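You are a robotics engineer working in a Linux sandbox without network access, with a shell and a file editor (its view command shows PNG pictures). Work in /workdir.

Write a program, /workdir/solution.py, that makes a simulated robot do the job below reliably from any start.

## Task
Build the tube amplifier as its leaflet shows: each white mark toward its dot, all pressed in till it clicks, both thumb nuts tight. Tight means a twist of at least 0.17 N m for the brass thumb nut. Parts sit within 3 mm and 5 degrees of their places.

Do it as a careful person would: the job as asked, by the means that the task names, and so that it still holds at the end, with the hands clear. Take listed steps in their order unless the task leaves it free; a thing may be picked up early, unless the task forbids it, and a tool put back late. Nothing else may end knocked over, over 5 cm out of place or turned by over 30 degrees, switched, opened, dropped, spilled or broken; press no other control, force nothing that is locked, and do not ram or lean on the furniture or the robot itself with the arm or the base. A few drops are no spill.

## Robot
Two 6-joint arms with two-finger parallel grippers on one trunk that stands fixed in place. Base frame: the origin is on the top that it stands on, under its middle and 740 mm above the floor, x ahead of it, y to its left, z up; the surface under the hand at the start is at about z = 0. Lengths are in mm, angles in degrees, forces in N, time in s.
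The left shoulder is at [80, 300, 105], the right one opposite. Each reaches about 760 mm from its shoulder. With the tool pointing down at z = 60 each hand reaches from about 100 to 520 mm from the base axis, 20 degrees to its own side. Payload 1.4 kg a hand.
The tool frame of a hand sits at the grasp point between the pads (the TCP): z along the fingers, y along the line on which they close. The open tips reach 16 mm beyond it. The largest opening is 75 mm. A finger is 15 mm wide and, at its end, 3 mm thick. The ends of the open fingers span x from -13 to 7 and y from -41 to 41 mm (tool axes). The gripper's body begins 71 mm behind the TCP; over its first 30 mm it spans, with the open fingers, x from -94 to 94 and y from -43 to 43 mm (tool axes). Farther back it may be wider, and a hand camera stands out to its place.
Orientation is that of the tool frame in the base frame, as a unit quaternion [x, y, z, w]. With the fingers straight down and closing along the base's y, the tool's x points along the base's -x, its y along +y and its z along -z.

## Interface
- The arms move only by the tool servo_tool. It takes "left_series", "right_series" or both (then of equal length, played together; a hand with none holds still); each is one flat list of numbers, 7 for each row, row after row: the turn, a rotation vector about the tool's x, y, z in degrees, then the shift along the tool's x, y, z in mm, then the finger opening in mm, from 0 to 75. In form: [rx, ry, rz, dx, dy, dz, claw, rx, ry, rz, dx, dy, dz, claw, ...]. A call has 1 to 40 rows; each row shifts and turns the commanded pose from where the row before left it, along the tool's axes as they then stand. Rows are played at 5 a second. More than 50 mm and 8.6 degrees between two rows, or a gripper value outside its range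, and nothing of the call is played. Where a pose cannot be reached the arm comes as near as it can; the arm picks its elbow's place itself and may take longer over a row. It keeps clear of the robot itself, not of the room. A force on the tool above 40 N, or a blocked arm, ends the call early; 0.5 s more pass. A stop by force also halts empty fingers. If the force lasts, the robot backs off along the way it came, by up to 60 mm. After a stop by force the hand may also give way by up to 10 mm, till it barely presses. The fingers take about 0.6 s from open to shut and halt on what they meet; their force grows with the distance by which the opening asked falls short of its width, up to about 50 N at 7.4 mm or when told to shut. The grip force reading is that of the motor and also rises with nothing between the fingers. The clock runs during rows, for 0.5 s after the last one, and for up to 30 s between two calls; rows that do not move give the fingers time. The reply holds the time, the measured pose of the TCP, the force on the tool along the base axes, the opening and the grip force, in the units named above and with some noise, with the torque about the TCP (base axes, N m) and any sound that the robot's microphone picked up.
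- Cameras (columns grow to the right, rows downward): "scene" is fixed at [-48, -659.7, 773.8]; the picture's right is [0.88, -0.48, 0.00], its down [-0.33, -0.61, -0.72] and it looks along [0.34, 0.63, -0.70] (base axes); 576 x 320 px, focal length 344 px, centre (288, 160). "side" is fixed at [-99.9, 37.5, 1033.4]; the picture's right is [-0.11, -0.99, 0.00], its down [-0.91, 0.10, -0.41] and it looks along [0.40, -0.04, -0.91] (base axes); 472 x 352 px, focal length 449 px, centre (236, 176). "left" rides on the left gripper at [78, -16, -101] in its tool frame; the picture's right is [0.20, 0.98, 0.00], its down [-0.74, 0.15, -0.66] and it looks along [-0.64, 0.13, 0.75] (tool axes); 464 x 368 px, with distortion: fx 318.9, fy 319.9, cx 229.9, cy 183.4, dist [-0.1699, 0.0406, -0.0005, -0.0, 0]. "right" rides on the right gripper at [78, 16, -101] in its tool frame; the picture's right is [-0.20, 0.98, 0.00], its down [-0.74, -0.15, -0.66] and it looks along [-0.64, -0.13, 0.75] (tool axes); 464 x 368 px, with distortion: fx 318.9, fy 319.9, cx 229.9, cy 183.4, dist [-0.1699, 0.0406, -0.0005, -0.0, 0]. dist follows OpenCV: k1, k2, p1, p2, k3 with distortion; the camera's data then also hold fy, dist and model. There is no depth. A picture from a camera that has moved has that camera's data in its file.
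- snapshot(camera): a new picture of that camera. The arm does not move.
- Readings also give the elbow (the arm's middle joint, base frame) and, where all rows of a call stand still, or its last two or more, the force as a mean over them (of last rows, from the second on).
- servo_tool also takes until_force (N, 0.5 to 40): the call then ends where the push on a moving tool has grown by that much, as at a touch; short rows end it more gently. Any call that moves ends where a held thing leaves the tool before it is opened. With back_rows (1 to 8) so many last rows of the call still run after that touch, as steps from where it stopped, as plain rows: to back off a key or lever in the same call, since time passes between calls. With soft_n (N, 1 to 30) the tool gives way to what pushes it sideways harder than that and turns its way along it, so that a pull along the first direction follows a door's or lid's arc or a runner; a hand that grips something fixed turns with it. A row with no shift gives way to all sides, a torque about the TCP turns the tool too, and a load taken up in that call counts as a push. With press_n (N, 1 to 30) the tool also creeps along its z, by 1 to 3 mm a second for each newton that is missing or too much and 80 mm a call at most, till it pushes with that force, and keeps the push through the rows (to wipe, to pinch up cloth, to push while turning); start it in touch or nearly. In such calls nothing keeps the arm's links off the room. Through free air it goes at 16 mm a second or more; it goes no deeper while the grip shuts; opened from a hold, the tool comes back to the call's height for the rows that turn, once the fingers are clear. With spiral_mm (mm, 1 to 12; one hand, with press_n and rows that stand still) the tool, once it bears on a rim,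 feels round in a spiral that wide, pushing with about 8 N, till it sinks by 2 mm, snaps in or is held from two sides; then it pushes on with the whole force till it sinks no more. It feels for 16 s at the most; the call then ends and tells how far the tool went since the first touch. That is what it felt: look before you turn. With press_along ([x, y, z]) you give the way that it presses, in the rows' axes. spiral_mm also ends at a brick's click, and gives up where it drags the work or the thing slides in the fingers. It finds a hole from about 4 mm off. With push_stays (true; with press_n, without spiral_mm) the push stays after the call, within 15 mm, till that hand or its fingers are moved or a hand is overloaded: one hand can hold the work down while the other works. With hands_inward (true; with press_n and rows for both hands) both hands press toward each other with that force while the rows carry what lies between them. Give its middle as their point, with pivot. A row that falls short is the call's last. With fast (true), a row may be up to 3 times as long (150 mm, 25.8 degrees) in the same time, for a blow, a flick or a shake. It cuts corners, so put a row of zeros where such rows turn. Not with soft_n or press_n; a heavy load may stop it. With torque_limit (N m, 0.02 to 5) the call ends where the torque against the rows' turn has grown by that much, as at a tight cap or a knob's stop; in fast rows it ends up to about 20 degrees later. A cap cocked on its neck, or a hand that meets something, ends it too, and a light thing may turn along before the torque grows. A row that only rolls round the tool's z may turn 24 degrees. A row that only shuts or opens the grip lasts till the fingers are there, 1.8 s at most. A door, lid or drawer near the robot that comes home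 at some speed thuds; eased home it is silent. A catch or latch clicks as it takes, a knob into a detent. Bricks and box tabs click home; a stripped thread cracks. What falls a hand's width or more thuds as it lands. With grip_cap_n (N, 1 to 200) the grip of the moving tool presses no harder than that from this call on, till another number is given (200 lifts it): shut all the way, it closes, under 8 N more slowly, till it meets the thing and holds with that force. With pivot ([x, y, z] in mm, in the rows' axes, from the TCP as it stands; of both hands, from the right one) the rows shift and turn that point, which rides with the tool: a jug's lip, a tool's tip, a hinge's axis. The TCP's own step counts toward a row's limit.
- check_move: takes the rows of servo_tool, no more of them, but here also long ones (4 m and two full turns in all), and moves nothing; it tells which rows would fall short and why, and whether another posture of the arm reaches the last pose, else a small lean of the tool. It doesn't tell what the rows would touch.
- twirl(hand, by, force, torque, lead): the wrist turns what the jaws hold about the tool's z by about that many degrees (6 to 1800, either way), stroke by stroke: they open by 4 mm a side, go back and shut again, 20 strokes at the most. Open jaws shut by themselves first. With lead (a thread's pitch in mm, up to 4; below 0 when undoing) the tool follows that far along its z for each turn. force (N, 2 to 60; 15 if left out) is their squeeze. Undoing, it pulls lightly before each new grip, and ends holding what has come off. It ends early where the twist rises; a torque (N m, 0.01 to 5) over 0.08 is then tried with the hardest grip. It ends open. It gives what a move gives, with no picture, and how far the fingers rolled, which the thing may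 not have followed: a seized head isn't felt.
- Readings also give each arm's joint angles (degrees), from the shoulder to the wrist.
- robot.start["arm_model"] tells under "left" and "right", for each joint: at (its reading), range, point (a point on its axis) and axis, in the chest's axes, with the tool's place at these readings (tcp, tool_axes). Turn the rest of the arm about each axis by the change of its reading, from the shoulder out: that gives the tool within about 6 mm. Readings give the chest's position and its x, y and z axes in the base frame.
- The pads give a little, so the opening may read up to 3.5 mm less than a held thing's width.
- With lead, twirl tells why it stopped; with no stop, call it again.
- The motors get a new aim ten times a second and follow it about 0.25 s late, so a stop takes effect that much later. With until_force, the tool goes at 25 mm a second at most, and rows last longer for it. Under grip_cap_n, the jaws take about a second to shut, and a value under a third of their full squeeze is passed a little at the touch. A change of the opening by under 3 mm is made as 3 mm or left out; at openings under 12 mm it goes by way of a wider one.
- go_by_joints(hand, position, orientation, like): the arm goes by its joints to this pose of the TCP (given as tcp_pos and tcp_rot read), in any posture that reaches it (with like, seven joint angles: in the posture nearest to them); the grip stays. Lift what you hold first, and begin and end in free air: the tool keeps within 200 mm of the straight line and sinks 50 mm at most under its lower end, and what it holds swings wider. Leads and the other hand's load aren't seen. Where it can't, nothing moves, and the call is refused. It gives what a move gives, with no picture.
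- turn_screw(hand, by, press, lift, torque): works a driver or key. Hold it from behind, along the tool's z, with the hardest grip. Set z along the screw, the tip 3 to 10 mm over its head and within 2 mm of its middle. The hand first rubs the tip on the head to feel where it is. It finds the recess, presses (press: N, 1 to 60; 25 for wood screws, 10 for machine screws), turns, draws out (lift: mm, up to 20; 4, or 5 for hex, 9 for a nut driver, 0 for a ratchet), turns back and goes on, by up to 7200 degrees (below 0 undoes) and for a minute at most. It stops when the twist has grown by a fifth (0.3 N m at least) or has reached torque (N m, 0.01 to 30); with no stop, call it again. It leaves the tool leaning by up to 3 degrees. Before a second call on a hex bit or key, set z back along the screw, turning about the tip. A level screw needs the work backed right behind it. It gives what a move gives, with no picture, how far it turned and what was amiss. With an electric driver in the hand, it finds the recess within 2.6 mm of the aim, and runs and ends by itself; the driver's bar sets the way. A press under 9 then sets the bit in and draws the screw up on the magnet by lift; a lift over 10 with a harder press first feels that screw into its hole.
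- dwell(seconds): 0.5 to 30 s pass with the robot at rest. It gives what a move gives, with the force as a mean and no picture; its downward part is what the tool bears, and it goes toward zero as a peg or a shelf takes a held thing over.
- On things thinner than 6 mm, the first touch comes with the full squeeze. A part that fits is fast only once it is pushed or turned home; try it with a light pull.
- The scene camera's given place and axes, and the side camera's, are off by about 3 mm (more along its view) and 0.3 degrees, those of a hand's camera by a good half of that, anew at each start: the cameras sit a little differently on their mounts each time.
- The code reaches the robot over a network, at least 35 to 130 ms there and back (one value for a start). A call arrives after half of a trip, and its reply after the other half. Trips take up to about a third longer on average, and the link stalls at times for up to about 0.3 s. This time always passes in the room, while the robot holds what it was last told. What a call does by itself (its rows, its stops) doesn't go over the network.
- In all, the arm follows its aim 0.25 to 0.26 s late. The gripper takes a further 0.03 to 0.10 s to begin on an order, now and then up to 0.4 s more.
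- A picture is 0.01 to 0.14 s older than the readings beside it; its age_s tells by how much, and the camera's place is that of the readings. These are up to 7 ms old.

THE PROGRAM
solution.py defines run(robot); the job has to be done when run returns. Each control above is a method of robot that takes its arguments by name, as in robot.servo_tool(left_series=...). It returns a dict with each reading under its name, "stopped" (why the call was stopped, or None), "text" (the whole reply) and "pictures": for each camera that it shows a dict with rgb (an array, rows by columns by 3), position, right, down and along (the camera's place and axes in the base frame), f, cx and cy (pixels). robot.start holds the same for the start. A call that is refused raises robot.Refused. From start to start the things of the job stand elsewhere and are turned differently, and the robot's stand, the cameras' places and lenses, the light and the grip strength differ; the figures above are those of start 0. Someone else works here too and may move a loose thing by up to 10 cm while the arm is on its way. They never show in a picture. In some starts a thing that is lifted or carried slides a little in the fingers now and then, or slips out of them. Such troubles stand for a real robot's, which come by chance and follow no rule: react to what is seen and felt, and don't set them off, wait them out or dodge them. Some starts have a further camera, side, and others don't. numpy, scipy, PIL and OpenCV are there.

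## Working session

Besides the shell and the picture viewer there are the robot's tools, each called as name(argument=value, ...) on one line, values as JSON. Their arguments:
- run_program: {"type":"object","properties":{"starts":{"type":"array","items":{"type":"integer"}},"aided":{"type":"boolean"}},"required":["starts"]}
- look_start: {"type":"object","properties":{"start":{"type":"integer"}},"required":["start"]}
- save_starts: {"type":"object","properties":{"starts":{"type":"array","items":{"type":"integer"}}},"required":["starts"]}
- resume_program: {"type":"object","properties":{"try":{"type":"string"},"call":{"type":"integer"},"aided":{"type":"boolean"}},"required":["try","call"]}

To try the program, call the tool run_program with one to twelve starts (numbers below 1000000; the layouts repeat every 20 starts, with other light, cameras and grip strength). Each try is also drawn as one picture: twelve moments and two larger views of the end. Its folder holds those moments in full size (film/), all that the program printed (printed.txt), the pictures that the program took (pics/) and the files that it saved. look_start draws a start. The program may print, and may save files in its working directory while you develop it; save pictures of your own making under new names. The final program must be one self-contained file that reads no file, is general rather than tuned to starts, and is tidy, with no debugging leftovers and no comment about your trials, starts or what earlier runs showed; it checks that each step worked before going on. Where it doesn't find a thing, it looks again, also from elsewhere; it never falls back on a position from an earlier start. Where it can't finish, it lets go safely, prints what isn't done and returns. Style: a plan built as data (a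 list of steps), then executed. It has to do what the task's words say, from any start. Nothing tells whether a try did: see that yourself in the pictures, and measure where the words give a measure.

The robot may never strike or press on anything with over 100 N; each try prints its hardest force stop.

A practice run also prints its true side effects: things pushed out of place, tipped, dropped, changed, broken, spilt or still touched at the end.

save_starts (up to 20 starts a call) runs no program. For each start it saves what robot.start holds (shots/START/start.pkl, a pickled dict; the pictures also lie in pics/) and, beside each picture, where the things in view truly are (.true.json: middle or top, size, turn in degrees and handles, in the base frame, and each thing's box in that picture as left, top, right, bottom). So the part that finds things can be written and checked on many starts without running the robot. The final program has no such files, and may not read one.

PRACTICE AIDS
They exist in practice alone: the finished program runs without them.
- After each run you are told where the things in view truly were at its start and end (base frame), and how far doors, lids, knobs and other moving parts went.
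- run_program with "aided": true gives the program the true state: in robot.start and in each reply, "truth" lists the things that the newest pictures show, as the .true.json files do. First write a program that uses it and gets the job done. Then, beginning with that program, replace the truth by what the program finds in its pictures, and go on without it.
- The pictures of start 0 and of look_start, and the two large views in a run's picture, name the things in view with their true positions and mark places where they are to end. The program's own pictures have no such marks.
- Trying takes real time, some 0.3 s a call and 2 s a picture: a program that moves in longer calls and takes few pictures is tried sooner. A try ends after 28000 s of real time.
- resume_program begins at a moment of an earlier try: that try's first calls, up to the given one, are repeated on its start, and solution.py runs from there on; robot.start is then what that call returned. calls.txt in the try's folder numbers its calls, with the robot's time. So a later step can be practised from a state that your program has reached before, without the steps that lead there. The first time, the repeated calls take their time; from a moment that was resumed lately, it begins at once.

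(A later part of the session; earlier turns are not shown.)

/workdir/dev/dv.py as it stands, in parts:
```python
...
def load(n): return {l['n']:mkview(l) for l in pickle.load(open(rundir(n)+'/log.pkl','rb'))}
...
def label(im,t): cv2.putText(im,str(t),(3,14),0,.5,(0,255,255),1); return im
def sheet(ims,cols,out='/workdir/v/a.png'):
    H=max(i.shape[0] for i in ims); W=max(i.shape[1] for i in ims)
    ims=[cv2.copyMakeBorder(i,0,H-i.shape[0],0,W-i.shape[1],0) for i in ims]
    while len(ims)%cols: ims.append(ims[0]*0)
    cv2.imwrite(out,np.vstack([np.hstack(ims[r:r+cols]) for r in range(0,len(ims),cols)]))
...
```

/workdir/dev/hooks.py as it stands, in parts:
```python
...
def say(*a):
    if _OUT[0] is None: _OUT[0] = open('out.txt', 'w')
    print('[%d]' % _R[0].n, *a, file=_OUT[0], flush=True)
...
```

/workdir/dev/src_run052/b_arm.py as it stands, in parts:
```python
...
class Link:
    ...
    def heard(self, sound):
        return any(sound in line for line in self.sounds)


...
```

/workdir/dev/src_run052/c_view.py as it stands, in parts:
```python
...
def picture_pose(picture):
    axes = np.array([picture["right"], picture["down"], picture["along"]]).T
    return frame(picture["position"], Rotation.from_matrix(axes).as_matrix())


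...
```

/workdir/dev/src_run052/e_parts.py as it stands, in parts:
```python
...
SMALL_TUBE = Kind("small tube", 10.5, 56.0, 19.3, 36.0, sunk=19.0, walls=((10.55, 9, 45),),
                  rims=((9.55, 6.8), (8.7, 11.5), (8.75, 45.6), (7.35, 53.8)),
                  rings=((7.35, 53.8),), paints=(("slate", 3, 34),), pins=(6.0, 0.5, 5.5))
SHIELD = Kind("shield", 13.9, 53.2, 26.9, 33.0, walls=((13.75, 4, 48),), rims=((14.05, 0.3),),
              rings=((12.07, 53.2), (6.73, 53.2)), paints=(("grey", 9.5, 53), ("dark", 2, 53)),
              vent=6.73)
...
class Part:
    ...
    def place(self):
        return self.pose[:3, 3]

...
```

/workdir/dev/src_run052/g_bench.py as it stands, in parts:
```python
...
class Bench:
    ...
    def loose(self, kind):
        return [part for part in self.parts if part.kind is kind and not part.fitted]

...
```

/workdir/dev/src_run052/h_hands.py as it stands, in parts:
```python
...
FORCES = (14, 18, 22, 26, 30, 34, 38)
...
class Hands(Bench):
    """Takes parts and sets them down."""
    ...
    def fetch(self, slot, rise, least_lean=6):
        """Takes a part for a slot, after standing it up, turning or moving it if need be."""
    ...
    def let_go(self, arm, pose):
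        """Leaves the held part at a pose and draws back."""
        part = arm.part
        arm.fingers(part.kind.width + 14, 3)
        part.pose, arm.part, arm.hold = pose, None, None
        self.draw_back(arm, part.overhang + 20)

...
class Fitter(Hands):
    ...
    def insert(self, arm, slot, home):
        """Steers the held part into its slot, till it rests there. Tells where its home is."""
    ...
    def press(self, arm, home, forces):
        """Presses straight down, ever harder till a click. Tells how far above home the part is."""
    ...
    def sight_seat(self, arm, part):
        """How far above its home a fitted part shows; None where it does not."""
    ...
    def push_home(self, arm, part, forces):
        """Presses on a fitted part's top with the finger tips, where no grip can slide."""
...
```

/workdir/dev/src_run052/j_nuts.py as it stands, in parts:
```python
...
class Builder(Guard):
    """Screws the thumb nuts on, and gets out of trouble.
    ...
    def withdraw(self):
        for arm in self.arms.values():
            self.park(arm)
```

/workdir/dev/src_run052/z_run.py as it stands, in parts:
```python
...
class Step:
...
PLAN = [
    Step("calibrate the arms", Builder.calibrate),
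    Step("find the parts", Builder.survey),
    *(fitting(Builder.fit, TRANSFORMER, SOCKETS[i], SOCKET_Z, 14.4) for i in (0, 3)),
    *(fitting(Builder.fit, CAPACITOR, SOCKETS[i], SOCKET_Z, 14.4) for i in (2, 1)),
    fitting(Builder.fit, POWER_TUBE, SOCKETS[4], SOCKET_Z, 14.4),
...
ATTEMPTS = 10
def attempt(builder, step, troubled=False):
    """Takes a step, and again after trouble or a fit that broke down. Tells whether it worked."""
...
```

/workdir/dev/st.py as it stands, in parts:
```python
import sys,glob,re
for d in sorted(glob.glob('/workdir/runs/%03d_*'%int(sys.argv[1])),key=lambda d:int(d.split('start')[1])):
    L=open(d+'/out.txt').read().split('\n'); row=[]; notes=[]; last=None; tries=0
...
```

View /workdir/runs/052_start256/film.png

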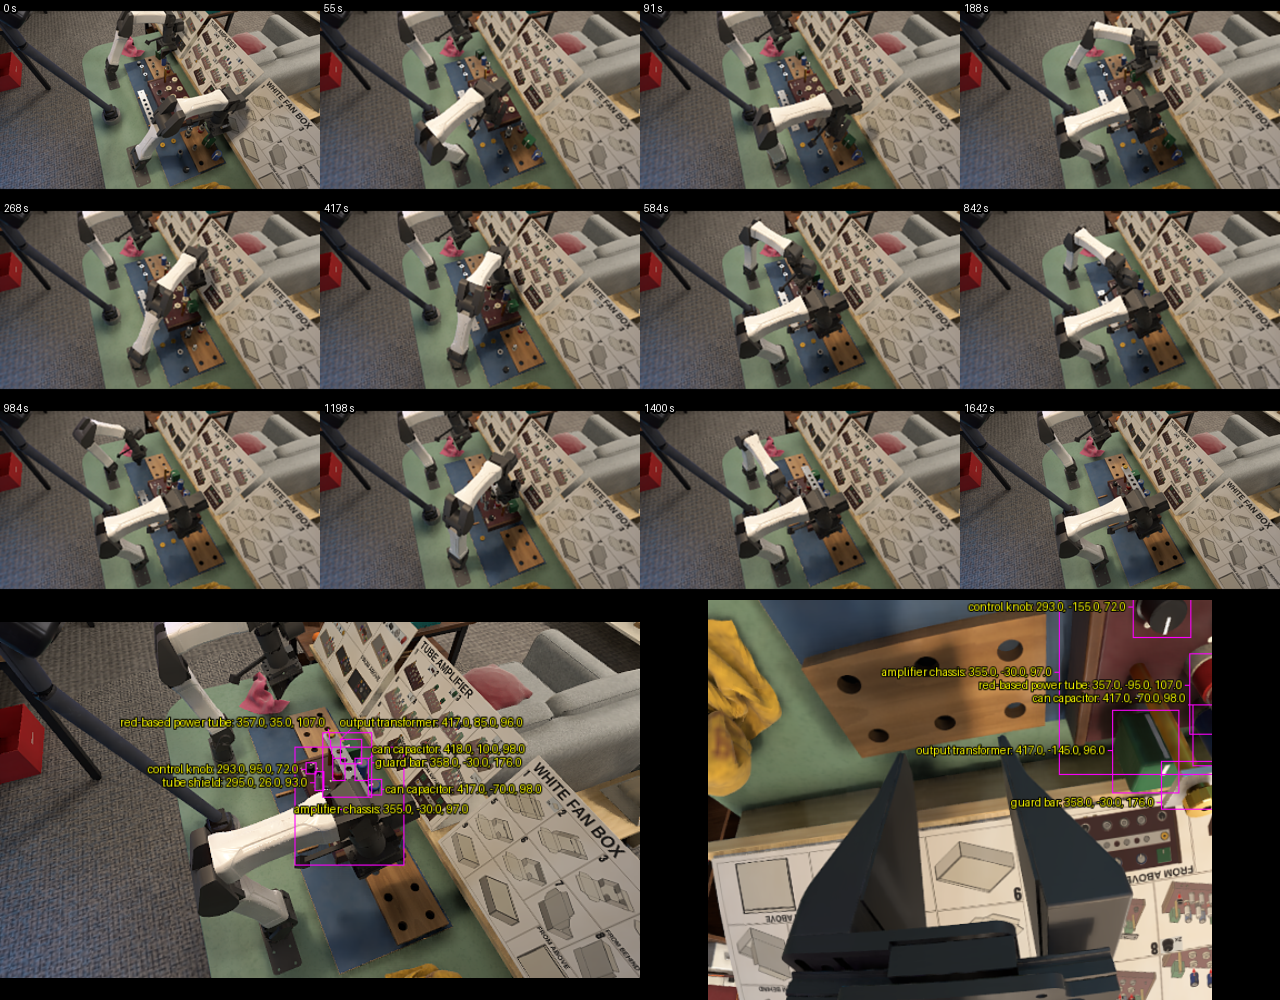

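```bash
cd /workdir; ls runs/052_start252/pics | tail -4; cat runs/052_start252/pics/$(ls runs/052_start252/pics | grep json | tail -1) | head -c 500; cat > dev/nuts.py <<'E'
import sys,glob,json,cv2,numpy as np
ims=[]
for d in sorted(glob.glob('/workdir/runs/%03d_*'%int(sys.argv[1])),key=lambda d:int(d.split('start')[1])):
    for hand,y in (('right',-155),('left',95)):
        fs=sorted(glob.glob(d+'/pics/*_%s.json'%hand),key=lambda f:int(f.split('/')[-1].split('_')[0])); im=np.zeros((200,200,3),np.uint8)
        for f in fs[::-1]:
            j=json.load(open(f)); c=np.array([j[k] for k in('right','down','along')])@(np.array([357,y,187])-j['position'])
            if np.linalg.norm(c)<215 and c[2]>0.8*np.linalg.norm(c):
                a=cv2.imread(f[:-4]+'png'); h=cv2.cvtColor(a,cv2.COLOR_BGR2HSV); u=c[:2]/c[2]*319+[230,183]
                m=cv2.GaussianBlur(((h[...,0]>14)&(h[...,0]<32)&(h[...,1]>140)).astype(np.float32),(0,0),10); Y,X=np.mgrid[:368,:464]; m*=np.exp(-((X-u[0])**2+(Y-u[1])**2)/2/60**2)
                v,w=np.unravel_index(m.argmax(),m.shape); im=cv2.resize(cv2.getRectSubPix(a,(110,110),(float(w),float(v)))[::-1,::-1],(200,200),interpolation=cv2.INTER_CUBIC); break
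        cv2.putText(im,d.split('start')[1]+hand[0]+' '+f.split('/')[-1].split('_')[0],(3,14),0,.5,(0,255,255),1); ims.append(im)
while len(ims)%6: ims.append(ims[0]*0)
cv2.imwrite('/workdir/v/a.png',np.vstack([np.hstack(ims[i:i+6]) for i in range(0,len(ims),6)]))
E
python3 dev/nuts.py 52
```

```text
986_left.json
986_left.png
991_left.json
991_left.png
{"position": [247.3, 48.3, 259.4], "right": [-0.4271, 0.9032, -0.0398], "down": [0.2525, 0.1614, 0.954], "along": [0.8682, 0.3975, -0.297], "f": 318.9, "cx": 229.9, "cy": 183.4, "fy": 319.9, "dist": [-0.1699, 0.0406, -0.0005, -0.0, 0], "model": "radial", "age_s": 0.029}
```

View /workdir/v/a.png

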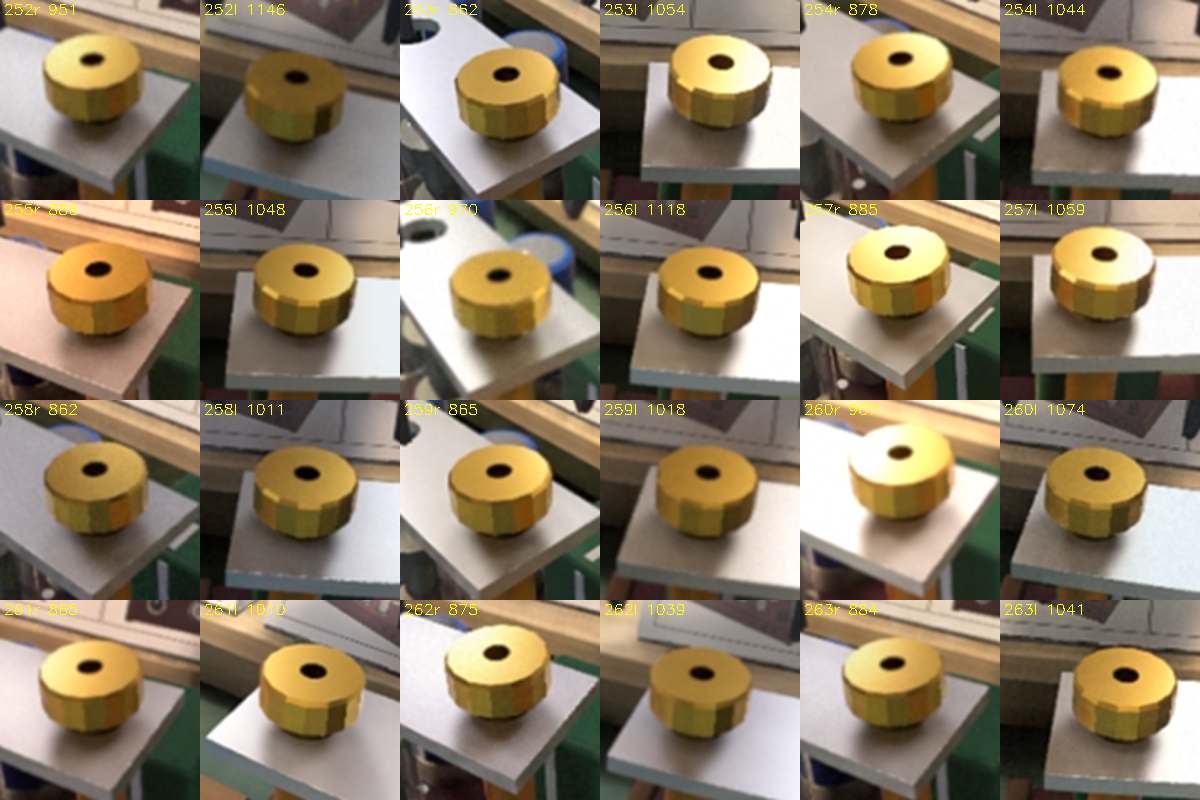

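```bash
cd /workdir; for d in runs/052_*; do echo -n "${d: -3}: "; grep -h "wound" $d/out.txt | sed -E 's/.*wound ([0-9.]+) \[(.*)\]/\1 \2/' | awk '{printf "[need %s n=%d last %s %s] ", $1, NF-1, $(NF-1), $NF}'; echo " pulls: $(grep -c pulled $d/out.txt) $(tail -1 $d/out.txt)"; done; grep -c "heard" runs/052_*/io.txt | tr '\n' ' '; grep -oh "heard.*" runs/052_*/io.txt | sed -E 's/[0-9.]+//g' | sort | uniq -c | sort -rn | head
```

```text
252: [need 0.37 n=19 last 36. 47.] [need 0.37 n=6 last 35. 40.]  pulls: 2 [1087] real 3711 cpu 234
253: [need 0.39 n=8 last 41. 45.] [need 0.37 n=15 last 41. 39.]  pulls: 3 [995] real 3663 cpu 241
254: [need 0.37 n=14 last 37. 44.] [need 0.38 n=15 last 35. 42.]  pulls: 2 [984] real 3768 cpu 214
255: [need 0.39 n=21 last 40. 46.] [need 0.37 n=17 last 39. 40.]  pulls: 3 [989] real 3860 cpu 214
256: [need 0.37 n=6 last 35. 40.] [need 0.39 n=15 last 35. 45.]  pulls: 2 [1059] real 3766 cpu 225
257: [need 0.37 n=12 last 36. 38.] [need 0.37 n=15 last 38. 48.]  pulls: 2 [1002] real 3665 cpu 222
258: [need 0.37 n=13 last 41. 38.] [need 0.36 n=16 last 36. 43.]  pulls: 2 [952] real 3548 cpu 217
259: [need 0.37 n=12 last 35. 41.] [need 0.38 n=13 last 40. 41.]  pulls: 2 [961] real 3426 cpu 215
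260: [need 0.37 n=16 last 40. 41.] [need 0.36 n=11 last 34. 43.]  pulls: 2 [1016] real 3877 cpu 281
261: [need 0.38 n=21 last 37. 48.] [need 0.38 n=5 last 37. 43.]  pulls: 3 [951] real 3517 cpu 214
262: [need 0.39 n=17 last 36. 46.] [need 0.38 n=10 last 39. 37.]  pulls: 2 [983] real 3600 cpu 227
263: [need 0.38 n=18 last 38. 41.] [need 0.4 n=16 last 33. 48.]  pulls: 3 [981] real 3689 cpu 219
runs/052_start252/io.txt:13 runs/052_start253/io.txt:13 runs/052_start254/io.txt:13 runs/052_start255/io.txt:13 runs/052_start256/io.txt:13 runs/052_start257/io.txt:13 runs/052_start258/io.txt:13 runs/052_start259/io.txt:13 runs/052_start260/io.txt:13 runs/052_start261/io.txt:13 runs/052_start262/io.txt:12 runs/052_start263/io.txt:13     155 heard: snap
```

```bash
cd /workdir; f=runs/052_start256/out.txt; awk '/fit the (left|right|middle) shield/{p++} p>=1' $f | grep -v "seen\|down" | awk '/== state fit/{n++} n==2' | cut -c1-150 | head -50
```

```text
[510] == state fit the middle shield
[510] shield left 6.2 yaw 0 0 lean 22 [266.8 199.3   8.1]
[516]   at [ 0.4 -1.2  1.2 -0.  -0.  -0. ] [ 0.2  0.2  0.4 -0.1 -0.1  0.1]
[519]   held 519 0.75 [ 0.1  0.1 -0.  -0.1  0.2  0. ]
[519] == state picked
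[521]   held 521 1.0 [ 0.4  0.1 -0.1 -0.1  0.5  0.1]
[521]   chassis 521 (116, 0.87, array([ 1.2,  1. ,  0.1, -0. ,  0.1,  0.1]))
[524]   held 524 0.96 [ 0.3  0.1 -0.2 -0.1  0.3  0.1]
[524]   chassis 524 (119, 0.88, array([ 1.8,  0.9,  0.5, -0.1,  0. ,  0.1]))
[545]   press 6 [-1.3  0.2 10.7 -0.1  0.2 -0. ] [ 0.6 -2.3  5.3] []
[546]   press 10 [-1.4  1.   9.7 -0.1  0.4 -0. ] [-2.5  3.9  5.5] []
[549]   held 549 0.98 [ 0.3  0.1 -0.2 -0.1  0.3  0.1]
[549]   chassis 549 (117, 0.84, array([ 0.4, -0.3,  0.3, -0.1,  0.1, -0. ]))
[550]   held 550 0.98 [ 0.3  0.  -0.2 -0.1  0.3  0.1]
[550]   chassis 550 (119, 0.86, array([ 1.3,  0.2,  0.4, -0.1,  0. ,  0.1]))
[560]   press 6 [-0.3 -0.5 10.7 -0.3 -0.1 -0.1] [-0.3 -0.7  4.1] []
[561]   press 10 [-0.2 -0.2 10.2 -0.3  0.  -0.1] [ 1.7 -2.8 10.5] []
[564]   held 564 0.96 [ 0.4  0.  -0.3 -0.1  0.4  0.1]
[564]   chassis 564 (114, 0.82, array([ 0. , -0.7,  0.2, -0.1,  0. , -0.1]))
[565]   held 565 0.96 [ 0.4  0.  -0.3 -0.1  0.4  0.1]
[565]   chassis 565 (114, 0.82, array([ 0. , -0.7,  0.2, -0.1,  0. , -0.1]))
[574]   press 6 [-0.2  0.1 11.  -0.1 -0.1 -0.4] [ 0.7 -0.4  6.8] []
[575]   press 10 [-1.1 -0.1 10.4 -0.   0.  -0.3] [ 0.4  0.2 11. ] []
[578]   held 578 1.0 [ 0.4  0.1 -0.3 -0.1  0.4  0.1]
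[578]   chassis 578 (122, 0.86, array([ 0.9,  0.1, -0. , -0.1,  0.1,  0. ]))
[579]   held 579 1.0 [ 0.4  0.1 -0.3 -0.1  0.4  0.1]
[579]   chassis 579 (124, 0.87, array([ 1. ,  0. ,  0.3, -0.1,  0.1,  0.1]))
[587]   press 6 [ 0.   1.3 10.6  0.   0.1 -0.1] [-2.5  4.1  3.1] []
[588]   press 10 [-0.5  1.2 10.3  0.1  0.3  0.1] [ 1.3 -3.5 12.3] []
[591]   held 591 0.96 [ 0.3  0.1 -0.2 -0.1  0.4  0.1]
[591]   chassis 591 (116, 0.84, array([ 1.2,  0.2,  0.5, -0.1,  0. ,  0. ]))
[594]   held 594 0.98 [ 0.4  0.1 -0.3 -0.1  0.4  0.1]
[594]   chassis 594 (119, 0.87, array([ 1.3,  0.5,  0.5, -0.1,  0. ,  0.1]))
[607]   press 6 [-1.4 -1.2 -1.2  0.1  0.3 -0.1] [0.1 0.7 3.8] []
[608]   press 10 [-1.5 -0.8 -1.9  0.1  0.3 -0.1] [-2.5  3.7  6.4] []
[610]   press 14 [-1.6 -0.6 -2.6 -0.   0.4 -0.2] [-1.2 -1.3 11.2] []
[611]   press 18 [-1.7 -0.8 -3.1 -0.2  0.4 -0.2] [ 1.  -4.  19.2] []
[612]   press 22 [-2.8 -0.2 -4.4  0.1  0.5 -0.2] [ 0.7 -1.9 21.3] []
[613] RESULT middle shield []
[616]   chassis 616 (127, 0.8, array([ 0.2, -0.2,  0.1, -0. ,  0. , -0.1]))
[616]   home 616 0.93 [ 0.1  0.3 -0.   0.1  0.1  0. ]
```

```bash
cd /workdir; for s in 262 263 261; do echo == $s; python3 - <<E
import re
L=[l for l in open('runs/052_start$s/out.txt') if '== state fit' in l or 'caught' in l]
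S=[(int(re.match(r'\[(\d+)',l)[1]),l.split('state')[1].strip()) for l in L]
print([(l.split()[0],[t for n,t in S if n<int(l.split()[0])][-1][8:]) for l in open('runs/052_start$s/io.txt') if 'heard' in l])
E
done; grep "heard" runs/052_start263/io.txt | tail -3 | cut -c1-220; grep -n "RESULT" runs/052_start262/out.txt | cut -c1-100
```

```text
== 262
[('92', 'left transformer'), ('128', 'right transformer'), ('156', 'right capacitor'), ('219', 'left capacitor'), ('254', 'left power tube'), ('288', 'rectifier tube'), ('322', 'right power tube'), ('359', 'right small tube'), ('394', 'left small tube'), ('427', 'middle small tube'), ('620', 'right knob'), ('650', 'left knob')]
== 263
[('92', 'left transformer'), ('131', 'right transformer'), ('159', 'right capacitor'), ('190', 'left capacitor'), ('227', 'left power tube'), ('261', 'rectifier tube'), ('296', 'right power tube'), ('341', 'right small tube'), ('377', 'left small tube'), ('411', 'middle small tube'), ('458', 'left shield'), ('606', 'right knob'), ('639', 'left knob')]
== 261
[('91', 'left transformer'), ('130', 'right transformer'), ('163', 'right capacitor'), ('194', 'left capacitor'), ('228', 'left power tube'), ('263', 'rectifier tube'), ('296', 'right power tube'), ('331', 'right small tube'), ('368', 'left small tube'), ('402', 'middle small tube'), ('450', 'left shield'), ('582', 'right knob'), ('617', 'left knob')]
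458 716.9 servo left 3 {} [268.8, -15.0, 118.6] F [-1.7, -0.6, 19.6] M [0.42, 0.2, -0.05] g 27.6 60.4 heard: snap
606 908.5 servo right 3 {} [286.2, -164.1, 79.1] F [0.1, -1.1, 20.0] M [0.04, -0.2, 0.08] g 24.5 60.3 heard: snap
639 954.5 servo left 3 {} [269.9, 57.0, 100.8] F [1.6, -1.8, 16.4] M [0.4, 0.36, -0.04] g 25.1 59.9 heard: snap
37:[93] RESULT left transformer ['heard: snap']
63:[129] RESULT right transformer ['heard: snap']
84:[157] RESULT right capacitor ['heard: snap']
126:[220] RESULT left capacitor ['heard: snap']
150:[255] RESULT left power tube ['heard: snap']
173:[289] RESULT rectifier tube ['heard: snap']
198:[323] RESULT right power tube ['heard: snap']
223:[360] RESULT right small tube ['heard: snap']
247:[395] RESULT left small tube ['heard: snap']
269:[428] RESULT middle small tube ['heard: snap']
303:[473] RESULT left shield []
343:[521] RESULT middle shield []
394:[586] RESULT right shield []
420:[621] RESULT right knob ['heard: snap']
440:[651] RESULT left knob ['heard: snap']
510:[822] RESULT right thumb nut [-0.1 -0.1  0.6] [-0.4  0.1  0.1] []
556:[982] RESULT left thumb nut [1.2 0.1 0.4] [-0.   0.4  0.3] []
```

```bash
cd /workdir; for r in 032 039 042 052; do echo == $r; for d in runs/${r}_*; do echo -n "${d##*start}: "; awk '/ press /{p=$3; l=$0} /RESULT.*shield/{sub(/.*press [0-9]+ \[/,"",l); split(l,a," "); printf "%s F%s z%s %s | ", $3, p, a[3], ($0~/snap/?"SNAP":"-")}' $d/out.txt; echo; done; done
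```

```text
== 032
0: left F20 z-1.4 SNAP | middle F20 z-2.2 - | right F20 z-0.5 - | 
1: left F20 z-3.4 SNAP | middle F20 z-4.1 - | right F20 z-2. - | 
3: left F20 z-3.8 SNAP | middle F20 z-5.2 - | right F20 z-1.6 - | 
4: left F20 z-0.8 - | middle F20 z-2.8 - | right F20 z-1.9 - | 
5: left F20 z-1.3 - | middle F20 z-3.1 - | right F20 z-2.9 - | 
6: left F20 z-1.2 - | middle F20 z-3.3 - | right F20 z-1.9 - | 
7: left F20 z-1.6 - | middle F20 z-3.2 - | right F20 z-1.8 - | 
8: left F20 z-1.8 - | middle F20 z-3.1 - | right F20 z-2.6 - | 
== 039
22: left F22 z-2. SNAP | middle F22 z-3.1 - | right F22 z-2.4 - | 
23: left F22 z-4. SNAP | middle F22 z-5.8 - | right F22 z-1.9 - | 
29: left F18 z-2.3 SNAP | middle F22 z-3.9 - | right F22 z-3.7 - | 
33: left F18 z-1. SNAP | middle F22 z-3.3 - | right F22 z-1.9 - | 
35: left F18 z-1.9 SNAP | middle F22 z-3.7 - | right F22 z-4.6 - | 
36: left F18 z-2.6 SNAP | middle F22 z-3.7 - | right F22 z-2.3 - | 
37: left F18 z-0.9 SNAP | middle F22 z-2.7 - | right F22 z-2.8 - | 
38: left F18 z-2. SNAP | middle F22 z-3. - | right F22 z-2.7 - | 
39: left F22 z-2.7 SNAP | middle F22 z-4.3 - | right F22 z-3. - | 
7010: left F12 z-0.3 - | middle F12 z-2.5 - | right F12 z-1.6 - | 
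8011: 
9012: 
== 042
103: left F22 z-4.1 SNAP | middle F22 z-5. - | right F22 z-2.2 - | 
107: left F22 z-2.6 SNAP | middle F22 z-5.2 - | right F22 z-2. - | 
109: left F18 z-2.8 SNAP | middle F22 z-4.3 - | right F22 z-4.5 - | 
110: left F22 z-2.7 SNAP | middle F22 z-3.4 - | right F22 z-2.5 - | 
111: left F22 z-3. SNAP | middle F22 z-3.9 - | right F22 z-4.1 - | 
112: left F18 z-1.2 SNAP | middle F22 z-3.3 - | right F22 z-4.4 - | 
114: left F18 z-1.2 SNAP | middle F22 z-2.6 - | right F22 z-3.4 - | 
115: left F22 z-2.1 SNAP | middle F22 z-4. - | right F22 z-3.7 - | 
116: left F18 z-2.7 SNAP | middle F22 z-3.8 - | right F22 z-2.4 - | 
117: left F22 z-0.1 - | middle F22 z-2.9 - | right F22 z-1.8 - | 
118: left F22 z-2.8 SNAP | middle F22 z-3.3 - | right F22 z-4. - | 
119: left F22 z-3.1 SNAP | middle F22 z-3.5 - | right F22 z-2.5 - | 
== 052
252: left F22 z-1.3 SNAP | middle F22 z-1.4 - | right F22 z-3.9 - | 
253: left F18 z-1.5 SNAP | middle F22 z-3.1 - | right F22 z-1.9 - | 
254: left F18 z-0.9 SNAP | middle F22 z-2.8 - | right F22 z-3.1 - | 
255: left F22 z-2.4 SNAP | middle F22 z-4.3 - | right F22 z-3.2 - | 
256: left F22 z-2.5 SNAP | middle F22 z-4.4 - | right F22 z-2.6 - | 
257: left F22 z-1.2 SNAP | middle F22 z-2.5 - | right F22 z-3. - | 
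258: left F22 z-2.9 SNAP | middle F22 z-5.1 - | right F22 z-3.3 - | 
259: left F22 z-2.5 SNAP | middle F22 z-3.9 - | right F22 z-3.1 - | 
260: left F18 z-1.2 SNAP | middle F22 z-2.8 - | right F22 z-1.2 - | 
261: left F22 z-4.2 SNAP | middle F22 z-4.7 - | right F22 z-2.4 - | 
262: left F22 z-1.5 - | middle F22 z-3.9 - | right F22 z-2.7 - | 
263: left F22 z-4.5 SNAP | middle F22 z-5.3 - | right F22 z-2.6 - | 
```

```bash
cd /workdir; grep -v "seen\|down\|chassis\|held" runs/052_start261/out.txt | awk '/fit the left shield/{p=1} /fit the right knob/{p=0} p' | cut -c1-140; ls v | head -40
```

```text
[405] == state fit the left shield
[405] shield left 6.7 yaw 10 20 lean 22 [266.3 273.    8.5]
[411]   at [-0.4 -0.1  1.   0.  -0.  -0. ] [ 0.1  0.3  0.4  0.1 -0.2  0.2]
[414] == state picked
[445]   press 6 [-1.   0.4 -0.2 -0.1  0.2 -0. ] [-0.3  1.7  4.3] []
[446]   press 10 [-0.8  0.6 -1.1 -0.1  0.2 -0.1] [ 0.5 -0.1  8.6] []
[448]   press 14 [-1.6  0.6 -1.7 -0.2  0.4 -0. ] [-1.9  2.6  8.9] []
[449]   press 18 [-2.1  0.4 -2.7 -0.2  0.5 -0. ] [-2.7  2.6 14.8] []
[450]   press 22 [-2.8 -0.2 -4.2 -0.1  0.6 -0.1] [-0.4  0.5 19. ] ['heard: snap']
[451] RESULT left shield ['heard: snap']
[453] == state fit the middle shield
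[453] shield left 6.1 yaw 0 0 lean 22 [266.4 197.9   8.2]
[459]   at [-0.7 -0.2  0.9 -0.  -0.  -0. ] [-0.2  0.2  0.3 -0.1 -0.2 -0. ]
[462] == state picked
[490]   press 6 [-1.6  0.3 -0.1  1.2  1.3  0.3] [-1.9  2.6 -1.2] []
[491]   press 10 [-3.1 -0.2 -2.4  0.4  0.8 -0. ] [-0.1 -0.1  8.7] []
[493]   press 14 [-2.5 -0.5 -3.4  0.2  0.6 -0.1] [-0.3 -0.4 13.1] []
[494]   press 18 [-3.5 -0.3 -4.3  0.2  0.7 -0.2] [-1.3  3.  15.8] []
[495]   press 22 [-3.9 -0.4 -4.7  0.1  0.8 -0.3] [-1.1  0.6 19.6] []
[496] RESULT middle shield []
[499]   home 499 0.88 [ 0.3  0.  -0.2  0.   0.1 -0. ]
[499] == state fit the right shield
[499] shield right 8.0 yaw -20 -10 lean 22 [ 265.5 -333.9    8.6]
[507]   at [-0.5  0.1  0.3  0.1 -0.   0. ] [-0.5  0.4 -0.5 -0.   0.1  0. ]
[510] == state picked
[539]   press 6 [-2.   0.9  1.8 -0.4  1.1  0. ] [2.7 2.3 0.6] []
[540]   press 10 [-1.3 -0.5 -1.  -0.1  0.7 -0.1] [-0.5  1.2  8.3] []
[542]   press 14 [-1.5 -0.3 -1.4 -0.1  0.7  0.1] [-0.6  0.3 11.9] []
[543]   press 18 [-2.   0.  -2.1 -0.2  0.8  0.2] [-2.   0.1 17.3] []
[544]   press 22 [-2.5 -0.3 -2.4 -0.2  0.6  0.3] [-4.3 -1.  18.5] []
[545] RESULT right shield []
[548]   home 548 0.97 [ 0.2 -0.1  0.2 -0.1 -0.3  0. ]
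a.png
b.png
```

```bash
cd /workdir; cat > dev/x_shield_tail.py <<'E'


_S = int(__import__('os').getcwd().split('start')[-1]) if 'start' in __import__('os').getcwd() else 0
# (collar, nominal y of the shield taken for it), in order
_CASES = [[(0, 273), (1, 198), (2, -333)], [(0, 273), (1, -333), (2, 198)], [(2, -333), (1, 273), (0, 198)], [(2, 198), (1, -333), (0, 273)]]
_Y = [0]; ATTEMPTS = 3
_pf = Hands.parts_for
def _pf2(s, slot):
    return sorted(s.loose(SHIELD), key=lambda p: abs(p.place[1] - _Y[0]))[:1] if slot.kind is SHIELD else _pf(s, slot)
Hands.parts_for = _pf2
def _shield(b, slot):
    way = b.fetch(slot, slot.rim + slot.over + 12)
    b.link.sounds.clear()
    b.press(way.arm, b.insert(way.arm, slot, way.goal), FORCES)
    say('RESULT', slot, _Y[0], b.link.sounds)
    way.part.fitted = True
    b.let_go(way.arm, way.goal)
    b.sight_seat(way.arm, way.part)
    if not b.link.heard('snap'):
        b.push_home(way.arm, way.part, (6, 10, *FORCES)); say('RESULT pushed', slot, b.link.sounds); b.sight_seat(way.arm, way.part)
def run(robot):
    b = Builder(robot, [step.slot for step in PLAN if step.slot])
    for step in PLAN[:2] + [p for p in PLAN if p.slot and p.slot.kind is SMALL_TUBE]: attempt(b, step)
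    slots = [s for s in b.slots if s.kind is SHIELD]
    for i, _Y[0] in _CASES[_S % 4]: attempt(b, Step('shield %d' % i, _shield, slots[i]))
    b.withdraw()
E
cat src/z_run.py dev/x_shield_tail.py > dev/x_shield.py; ./build.sh dev/x_shield.py; python3 - <<'E'
import json,glob
f=sorted(glob.glob('/workdir/shots/0/pics/*side*.true.json'))[0]
j=json.load(open(f)); j=j if isinstance(j,list) else j
for t in (j if isinstance(j,list) else j.get('things',j)):
    if 'shield' in str(t) or 'small' in str(t): print(str(t)[:330])
E
```

```text
{'name': 'small tube', 'centre': [345.0, 198.0, 37.0], 'size': [21.0, 21.0, 56.0], 'yaw': -77.0, 'tilt': 0, 'foot_top_z': [9.0, 65.0], 'box': [145, 176, 157, 189]}
{'name': 'tube shield', 'centre': [265.0, 273.0, 36.0], 'size': [28.0, 28.0, 53.0], 'yaw': -91.0, 'tilt': 0, 'foot_top_z': [9.0, 62.0], 'box': [112, 209, 129, 227]}
{'name': 'small tube', 'centre': [345.0, 273.0, 37.0], 'size': [21.0, 21.0, 56.0], 'yaw': -105.0, 'tilt': 0, 'foot_top_z': [9.0, 65.0], 'box': [113, 179, 126, 192]}
{'name': 'tube shield', 'centre': [265.0, -333.0, 36.0], 'size': [28.0, 28.0, 53.0], 'yaw': -119.0, 'tilt': 0, 'foot_top_z': [9.0, 62.0], 'box': [366, 183, 384, 202]}
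{'name': 'small tube', 'centre': [345.0, -333.0, 37.0], 'size': [21.0, 21.0, 56.0], 'yaw': -72.0, 'tilt': 0, 'foot_top_z': [9.0, 65.0], 'box': [362, 154, 374, 168]}
```

run_program(starts=[5800,5801,5802,5803])

```text
start 5800: the program ran to its end; ended at 543 s after 377 calls; force stops 2, the hardest at 40 N; side effects: none; picture: runs/053_start5800/film.png
truly, at the start (base frame, mm): amplifier chassis middle [355.0, -30.0, 97.0], turned -90.0 degrees; guard bar middle [203.0, -30.0, 24.0], turned -90.0 degrees; output transformer middle [420.0, 348.0, 47.0], turned -73.0 degrees; can capacitor middle [420.0, 273.0, 49.0], turned -87.0 degrees; red-based power tube middle [420.0, 198.0, 58.0], turned -101.0 degrees; control knob middle [265.0, 348.0, 20.0], turned -115.0 degrees; output transformer middle [420.0, -333.0, 47.0], turned -68.0 degrees; can capacitor middle [420.0, -408.0, 49.0], turned -82.0 degrees; red-based power tube middle [420.0, -258.0, 58.0], turned -96.0 degrees; control knob middle [265.0, -408.0, 20.0], turned -110.0 degrees; black-based rectifier tube middle [345.0, -258.0, 64.0], turned -63.0 degrees; small tube middle [345.0, 198.0, 37.0], turned -77.0 degrees; tube shield middle [265.0, 273.0, 36.0], turned -91.0 degrees; small tube middle [345.0, 273.0, 37.0], turned -105.0 degrees; tube shield middle [265.0, -333.0, 36.0], turned -119.0 degrees; small tube middle [345.0, -333.0, 37.0], turned -72.0 degrees
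truly, at the end (base frame, mm): amplifier chassis middle [355.0, -30.0, 97.0], turned -90.0 degrees; guard bar middle [203.0, -30.0, 24.0], turned -90.0 degrees; output transformer middle [420.0, 348.0, 47.0], turned -73.0 degrees; can capacitor middle [420.0, 273.0, 49.0], turned -87.0 degrees; red-based power tube middle [420.0, 198.0, 58.0], turned -101.0 degrees; control knob middle [265.0, 348.0, 20.0], turned -115.0 degrees; output transformer middle [420.0, -333.0, 47.0], turned -68.0 degrees; can capacitor middle [420.0, -408.0, 49.0], turned -82.0 degrees; red-based power tube middle [420.0, -258.0, 58.0], turned -96.0 degrees; control knob middle [265.0, -408.0, 20.0], turned -110.0 degrees; black-based rectifier tube middle [345.0, -258.0, 64.0], turned -63.0 degrees; small tube middle [295.0, -30.0, 88.0], turned -66.0 degrees; tube shield middle [295.0, 26.0, 93.0], turned -111.0 degrees; small tube middle [295.0, 26.0, 88.0], turned -145.0 degrees; tube shield middle [295.0, -86.0, 93.0], turned -99.0 degrees; small tube middle [295.0, -86.0, 88.0], turned -121.0 degrees
fit the right small tube: a transformer is not where it was

start 5801: the program ran to its end; ended at 483 s after 306 calls; force stops 0; side effects: none; picture: runs/053_start5801/film.png
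truly, at the start (base frame, mm): amplifier chassis middle [355.0, -30.0, 97.0], turned -90.0 degrees; guard bar middle [203.0, -30.0, 24.0], turned -90.0 degrees; output transformer middle [420.0, 348.0, 47.0], turned -73.0 degrees; can capacitor middle [420.0, 273.0, 49.0], turned -87.0 degrees; red-based power tube middle [420.0, 198.0, 58.0], turned -101.0 degrees; control knob middle [265.0, 348.0, 20.0], turned -115.0 degrees; output transformer middle [420.0, -333.0, 47.0], turned -68.0 degrees; can capacitor middle [420.0, -408.0, 49.0], turned -82.0 degrees; red-based power tube middle [420.0, -258.0, 58.0], turned -96.0 degrees; control knob middle [265.0, -408.0, 20.0], turned -110.0 degrees; black-based rectifier tube middle [345.0, -258.0, 64.0], turned -63.0 degrees; small tube middle [345.0, 198.0, 37.0], turned -77.0 degrees; tube shield middle [265.0, 273.0, 36.0], turned -91.0 degrees; small tube middle [345.0, 273.0, 37.0], turned -105.0 degrees; tube shield middle [265.0, -333.0, 36.0], turned -119.0 degrees; small tube middle [345.0, -333.0, 37.0], turned -72.0 degrees
truly, at the end (base frame, mm): amplifier chassis middle [355.0, -30.0, 97.0], turned -90.0 degrees; guard bar middle [203.0, -30.0, 24.0], turned -90.0 degrees; output transformer middle [420.0, 348.0, 47.0], turned -73.0 degrees; can capacitor middle [420.0, 273.0, 49.0], turned -87.0 degrees; red-based power tube middle [420.0, 198.0, 58.0], turned -101.0 degrees; control knob middle [265.0, 348.0, 20.0], turned -115.0 degrees; output transformer middle [420.0, -333.0, 47.0], turned -68.0 degrees; can capacitor middle [420.0, -408.0, 49.0], turned -82.0 degrees; red-based power tube middle [420.0, -258.0, 58.0], turned -96.0 degrees; control knob middle [265.0, -408.0, 20.0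], turned -110.0 degrees; black-based rectifier tube middle [345.0, -258.0, 64.0], turned -63.0 degrees; small tube middle [295.0, -30.0, 88.0], turned -46.0 degrees; tube shield middle [295.0, 26.0, 93.0], turned -151.0 degrees; small tube middle [295.0, 26.0, 88.0], turned -156.0 degrees; tube shield middle [295.0, -30.0, 93.0], turned -119.0 degrees; small tube middle [295.0, -86.0, 88.0], turned 158.0 degrees

start 5802: the program ran to its end; ended at 588 s after 408 calls; force stops 0; side effects: none; picture: runs/053_start5802/film.png
truly, at the start (base frame, mm): amplifier chassis middle [357.0, -28.0, 97.0], turned -91.0 degrees; guard bar middle [205.0, -25.0, 24.0], turned -91.0 degrees; output transformer middle [427.0, 349.0, 47.0], turned -74.0 degrees; can capacitor middle [426.0, 274.0, 49.0], turned -88.0 degrees; red-based power tube middle [425.0, 199.0, 58.0], turned -102.0 degrees; control knob middle [272.0, 352.0, 20.0], turned -116.0 degrees; output transformer middle [417.0, -332.0, 47.0], turned -69.0 degrees; can capacitor middle [416.0, -407.0, 49.0], turned -83.0 degrees; red-based power tube middle [418.0, -257.0, 58.0], turned -97.0 degrees; control knob middle [261.0, -404.0, 20.0], turned -111.0 degrees; black-based rectifier tube middle [343.0, -255.0, 64.0], turned -64.0 degrees; small tube middle [350.0, 201.0, 37.0], turned -78.0 degrees; tube shield middle [271.0, 277.0, 36.0], turned -92.0 degrees; small tube middle [351.0, 276.0, 37.0], turned -106.0 degrees; tube shield middle [262.0, -329.0, 36.0], turned -120.0 degrees; small tube middle [342.0, -330.0, 37.0], turned -73.0 degrees
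truly, at the end (base frame, mm): amplifier chassis middle [357.0, -28.0, 97.0], turned -91.0 degrees; guard bar middle [205.0, -25.0, 24.0], turned -91.0 degrees; output transformer middle [427.0, 349.0, 47.0], turned -74.0 degrees; can capacitor middle [426.0, 274.0, 49.0], turned -88.0 degrees; red-based power tube middle [425.0, 199.0, 58.0], turned -102.0 degrees; control knob middle [272.0, 352.0, 20.0], turned -116.0 degrees; output transformer middle [417.0, -332.0, 47.0], turned -69.0 degrees; can capacitor middle [416.0, -407.0, 49.0], turned -83.0 degrees; red-based power tube middle [418.0, -257.0, 58.0], turned -97.0 degrees; control knob middle [261.0, -404.0, 20.0], turned -111.0 degrees; black-based rectifier tube middle [343.0, -255.0, 64.0], turned -64.0 degrees; small tube middle [297.0, -27.0, 88.0], turned -47.0 degrees; tube shield middle [297.0, -27.0, 93.0], turned -102.0 degrees; small tube middle [298.0, 29.0, 88.0], turned -146.0 degrees; tube shield middle [296.0, -83.0, 93.0], turned -150.0 degrees; small tube middle [296.0, -83.0, 88.0], turned 156.0 degrees

start 5803: the program ran to its end; ended at 475 s after 312 calls; force stops 0; side effects: none; picture: runs/053_start5803/film.png
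truly, at the start (base frame, mm): amplifier chassis middle [349.0, -38.0, 97.0], turned -89.0 degrees; guard bar middle [197.0, -39.0, 24.0], turned -89.0 degrees; output transformer middle [411.0, 341.0, 47.0], turned -72.0 degrees; can capacitor middle [411.0, 266.0, 49.0], turned -86.0 degrees; red-based power tube middle [412.0, 191.0, 58.0], turned -100.0 degrees; control knob middle [256.0, 339.0, 20.0], turned -114.0 degrees; output transformer middle [417.0, -340.0, 47.0], turned -67.0 degrees; can capacitor middle [418.0, -415.0, 49.0], turned -81.0 degrees; red-based power tube middle [416.0, -265.0, 58.0], turned -95.0 degrees; control knob middle [263.0, -417.0, 20.0], turned -109.0 degrees; black-based rectifier tube middle [341.0, -266.0, 64.0], turned -62.0 degrees; small tube middle [337.0, 190.0, 37.0], turned -76.0 degrees; tube shield middle [256.0, 264.0, 36.0], turned -90.0 degrees; small tube middle [336.0, 265.0, 37.0], turned -104.0 degrees; tube shield middle [262.0, -342.0, 36.0], turned -118.0 degrees; small tube middle [342.0, -341.0, 37.0], turned -71.0 degrees
truly, at the end (base frame, mm): amplifier chassis middle [349.0, -38.0, 97.0], turned -89.0 degrees; guard bar middle [197.0, -39.0, 24.0], turned -89.0 degrees; output transformer middle [411.0, 341.0, 47.0], turned -72.0 degrees; can capacitor middle [411.0, 266.0, 49.0], turned -86.0 degrees; red-based power tube middle [412.0, 191.0, 58.0], turned -100.0 degrees; control knob middle [256.0, 339.0, 20.0], turned -114.0 degrees; output transformer middle [417.0, -340.0, 47.0], turned -67.0 degrees; can capacitor middle [418.0, -415.0, 49.0], turned -81.0 degrees; red-based power tube middle [416.0, -265.0, 58.0], turned -95.0 degrees; control knob middle [263.0, -417.0, 20.0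], turned -109.0 degrees; black-based rectifier tube middle [341.0, -266.0, 64.0], turned -62.0 degrees; small tube middle [289.0, -38.0, 88.0], turned -47.0 degrees; tube shield middle [289.0, 18.0, 93.0], turned -101.0 degrees; small tube middle [289.0, 18.0, 88.0], turned -165.0 degrees; tube shield middle [289.0, -38.0, 93.0], turned -48.0 degrees; small tube middle [290.0, -94.0, 88.0], turned 38.0 degrees
```

```bash
cd /workdir; for s in 5800 5801 5802 5803; do echo == $s; awk '/ press /{p=$3; l=$0} /RESULT.*shield/{sub(/.*press [0-9]+ \[/,"",l); print $0, "F" p, l} /STOP|TROUBLE| home /{print}' runs/053_start$s/out.txt | cut -c1-170; done
```

```text
== 5800
[59] TROUBLE fit the right small tube a transformer is not where it was
[215] RESULT left shield 273 ['heard: snap'] F18  0.1  0.3 -0.9  0.2  0.  -0.1] [-1.2 -0.9 17.9] ['heard: snap']
[218]   home 218 0.97 [-0.  -0.   0.4  0.  -0.   0. ]
[266]   STOP stopped in row 3 (left hand): the force on the tool passed its limit at 40 N (the readings are from after the stop); the commanded pose is now the measured o
[266] RESULT middle shield 198 [] F34 -0.6  4.2 -8.9  0.9  0.5  0.4] [ 0.  -1.5 32.3] []
[269]   home 269 0.95 [ 0.1 -0.5 -0.8  0.2  0.2  0. ]
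[295] RESULT pushed middle shield [] F34 -1.9  3.8 -9.2  0.6  0.  -0.3] [-1.5  2.3 30.5] []
[296]   home 296 0.95 [-0.  -0.1 -0.1  0.1 -0.1  0. ]
[345] RESULT right shield -333 [] F38  -1.9  -2.9 -15.6  -1.    0.8   0.3] [ 0.6 -0.4 31.9] []
[348]   home 348 0.84 [ 0.5 -0.1 -0.1 -0.   0.1  0. ]
[373]   STOP stopped in row 3 (right hand): the force on the tool passed its limit at 40 N (the readings are from after the stop); the commanded pose is now the measured 
[375] RESULT pushed right shield [] F34 -1.1 -2.  -5.5 -0.3 -0.1  0.2] [-0.3 -1.1 33.2] []
[376]   home 376 0.84 [0.2 0.  0.4 0.2 0.  0. ]
== 5801
[205] RESULT left shield 273 ['heard: snap'] F22 -1.  -0.  -3.4 -0.1  0.2 -0.2] [ 0.2  0.8 18.1] ['heard: snap']
[208]   home 208 0.95 [-0.  -0.   0.1  0.1  0.1 -0. ]
[256] RESULT middle shield -333 ['heard: snap'] F22 -1.7 -0.6 -2.2 -0.3  0.4  0.1] [-1.3 -1.  18.6] ['heard: snap']
[259]   home 259 0.9 [-0.1 -0.   0.6 -0.  -0.2  0. ]
[302] RESULT right shield 198 ['heard: snap'] F18 -2.2 -0.7 -3.3 -0.2  0.3 -0. ] [-0.9 -1.7 17.4] ['heard: snap']
[305]   home 305 0.97 [-0.1  0.   0.3 -0.1 -0.1  0. ]
== 5802
[216] RESULT right shield -333 [] F38 -2.1 -3.  -7.8 -0.7  0.4 -0. ] [-1.1  0.5 35.9] []
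[219]   home 219 0.96 [ 0.2 -0.6  0.   0.   0.   0. ]
[245] RESULT pushed right shield [] F38 -1.3 -2.4 -8.3 -0.5  0.6  0.2] [-0.6 -0.1 36.4] []
[246]   home 246 0.9 [ 0.3 -0.5 -0.1  0.1  0.   0. ]
[296] RESULT middle shield 273 [] F34 -2.1  2.7 -9.9  0.9  0.5 -0.2] [ 0.6 -1.5 33.5] []
[299]   home 299 0.96 [ 0.4 -0.  -0.2  0.1  0.1  0. ]
[324] RESULT pushed middle shield [] F34  -2.    1.9 -10.1   0.4   0.1  -0. ] [-0.9  1.  30.9] []
[325]   home 325 0.92 [0.4 0.  0.1 0.  0.  0. ]
[378] RESULT left shield 198 [] F38 -1.3  2.9 -9.3  0.5 -0.   0. ] [ 0.2 -0.6 35. ] []
[381]   home 381 0.88 [0.3 0.3 0.  0.  0.  0. ]
[406] RESULT pushed left shield [] F34 -1.9  1.8 -9.2  0.3  0.4 -0.1] [-0.2 -0.7 32.4] []
[407]   home 407 0.9 [ 0.4  0.2 -0.1 -0.1  0.1 -0. ]
== 5803
[210] RESULT right shield 198 ['heard: snap'] F18 -3.3  0.2 -5.1 -0.5  0.4 -0.1] [ 0.4  1.3 16.1] ['heard: snap']
[213]   home 213 0.93 [ 0.1 -0.   0.2 -0.1  0.  -0. ]
[258] RESULT middle shield -333 ['heard: snap'] F22 -0.7 -1.2 -1.9 -0.5  0.4 -0.2] [-1.5 -1.6 19.3] ['heard: snap']
[261]   home 261 0.89 [-0.2 -0.1  0.5 -0.   0.1  0. ]
[308] RESULT left shield 273 ['heard: snap'] F22 -2.   0.5 -4.6 -0.2  0.3 -0.4] [-0.5 -0.4 20.2] ['heard: snap']
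[311]   home 311 0.88 [-0.   0.1  0.4  0.2  0.   0. ]
```

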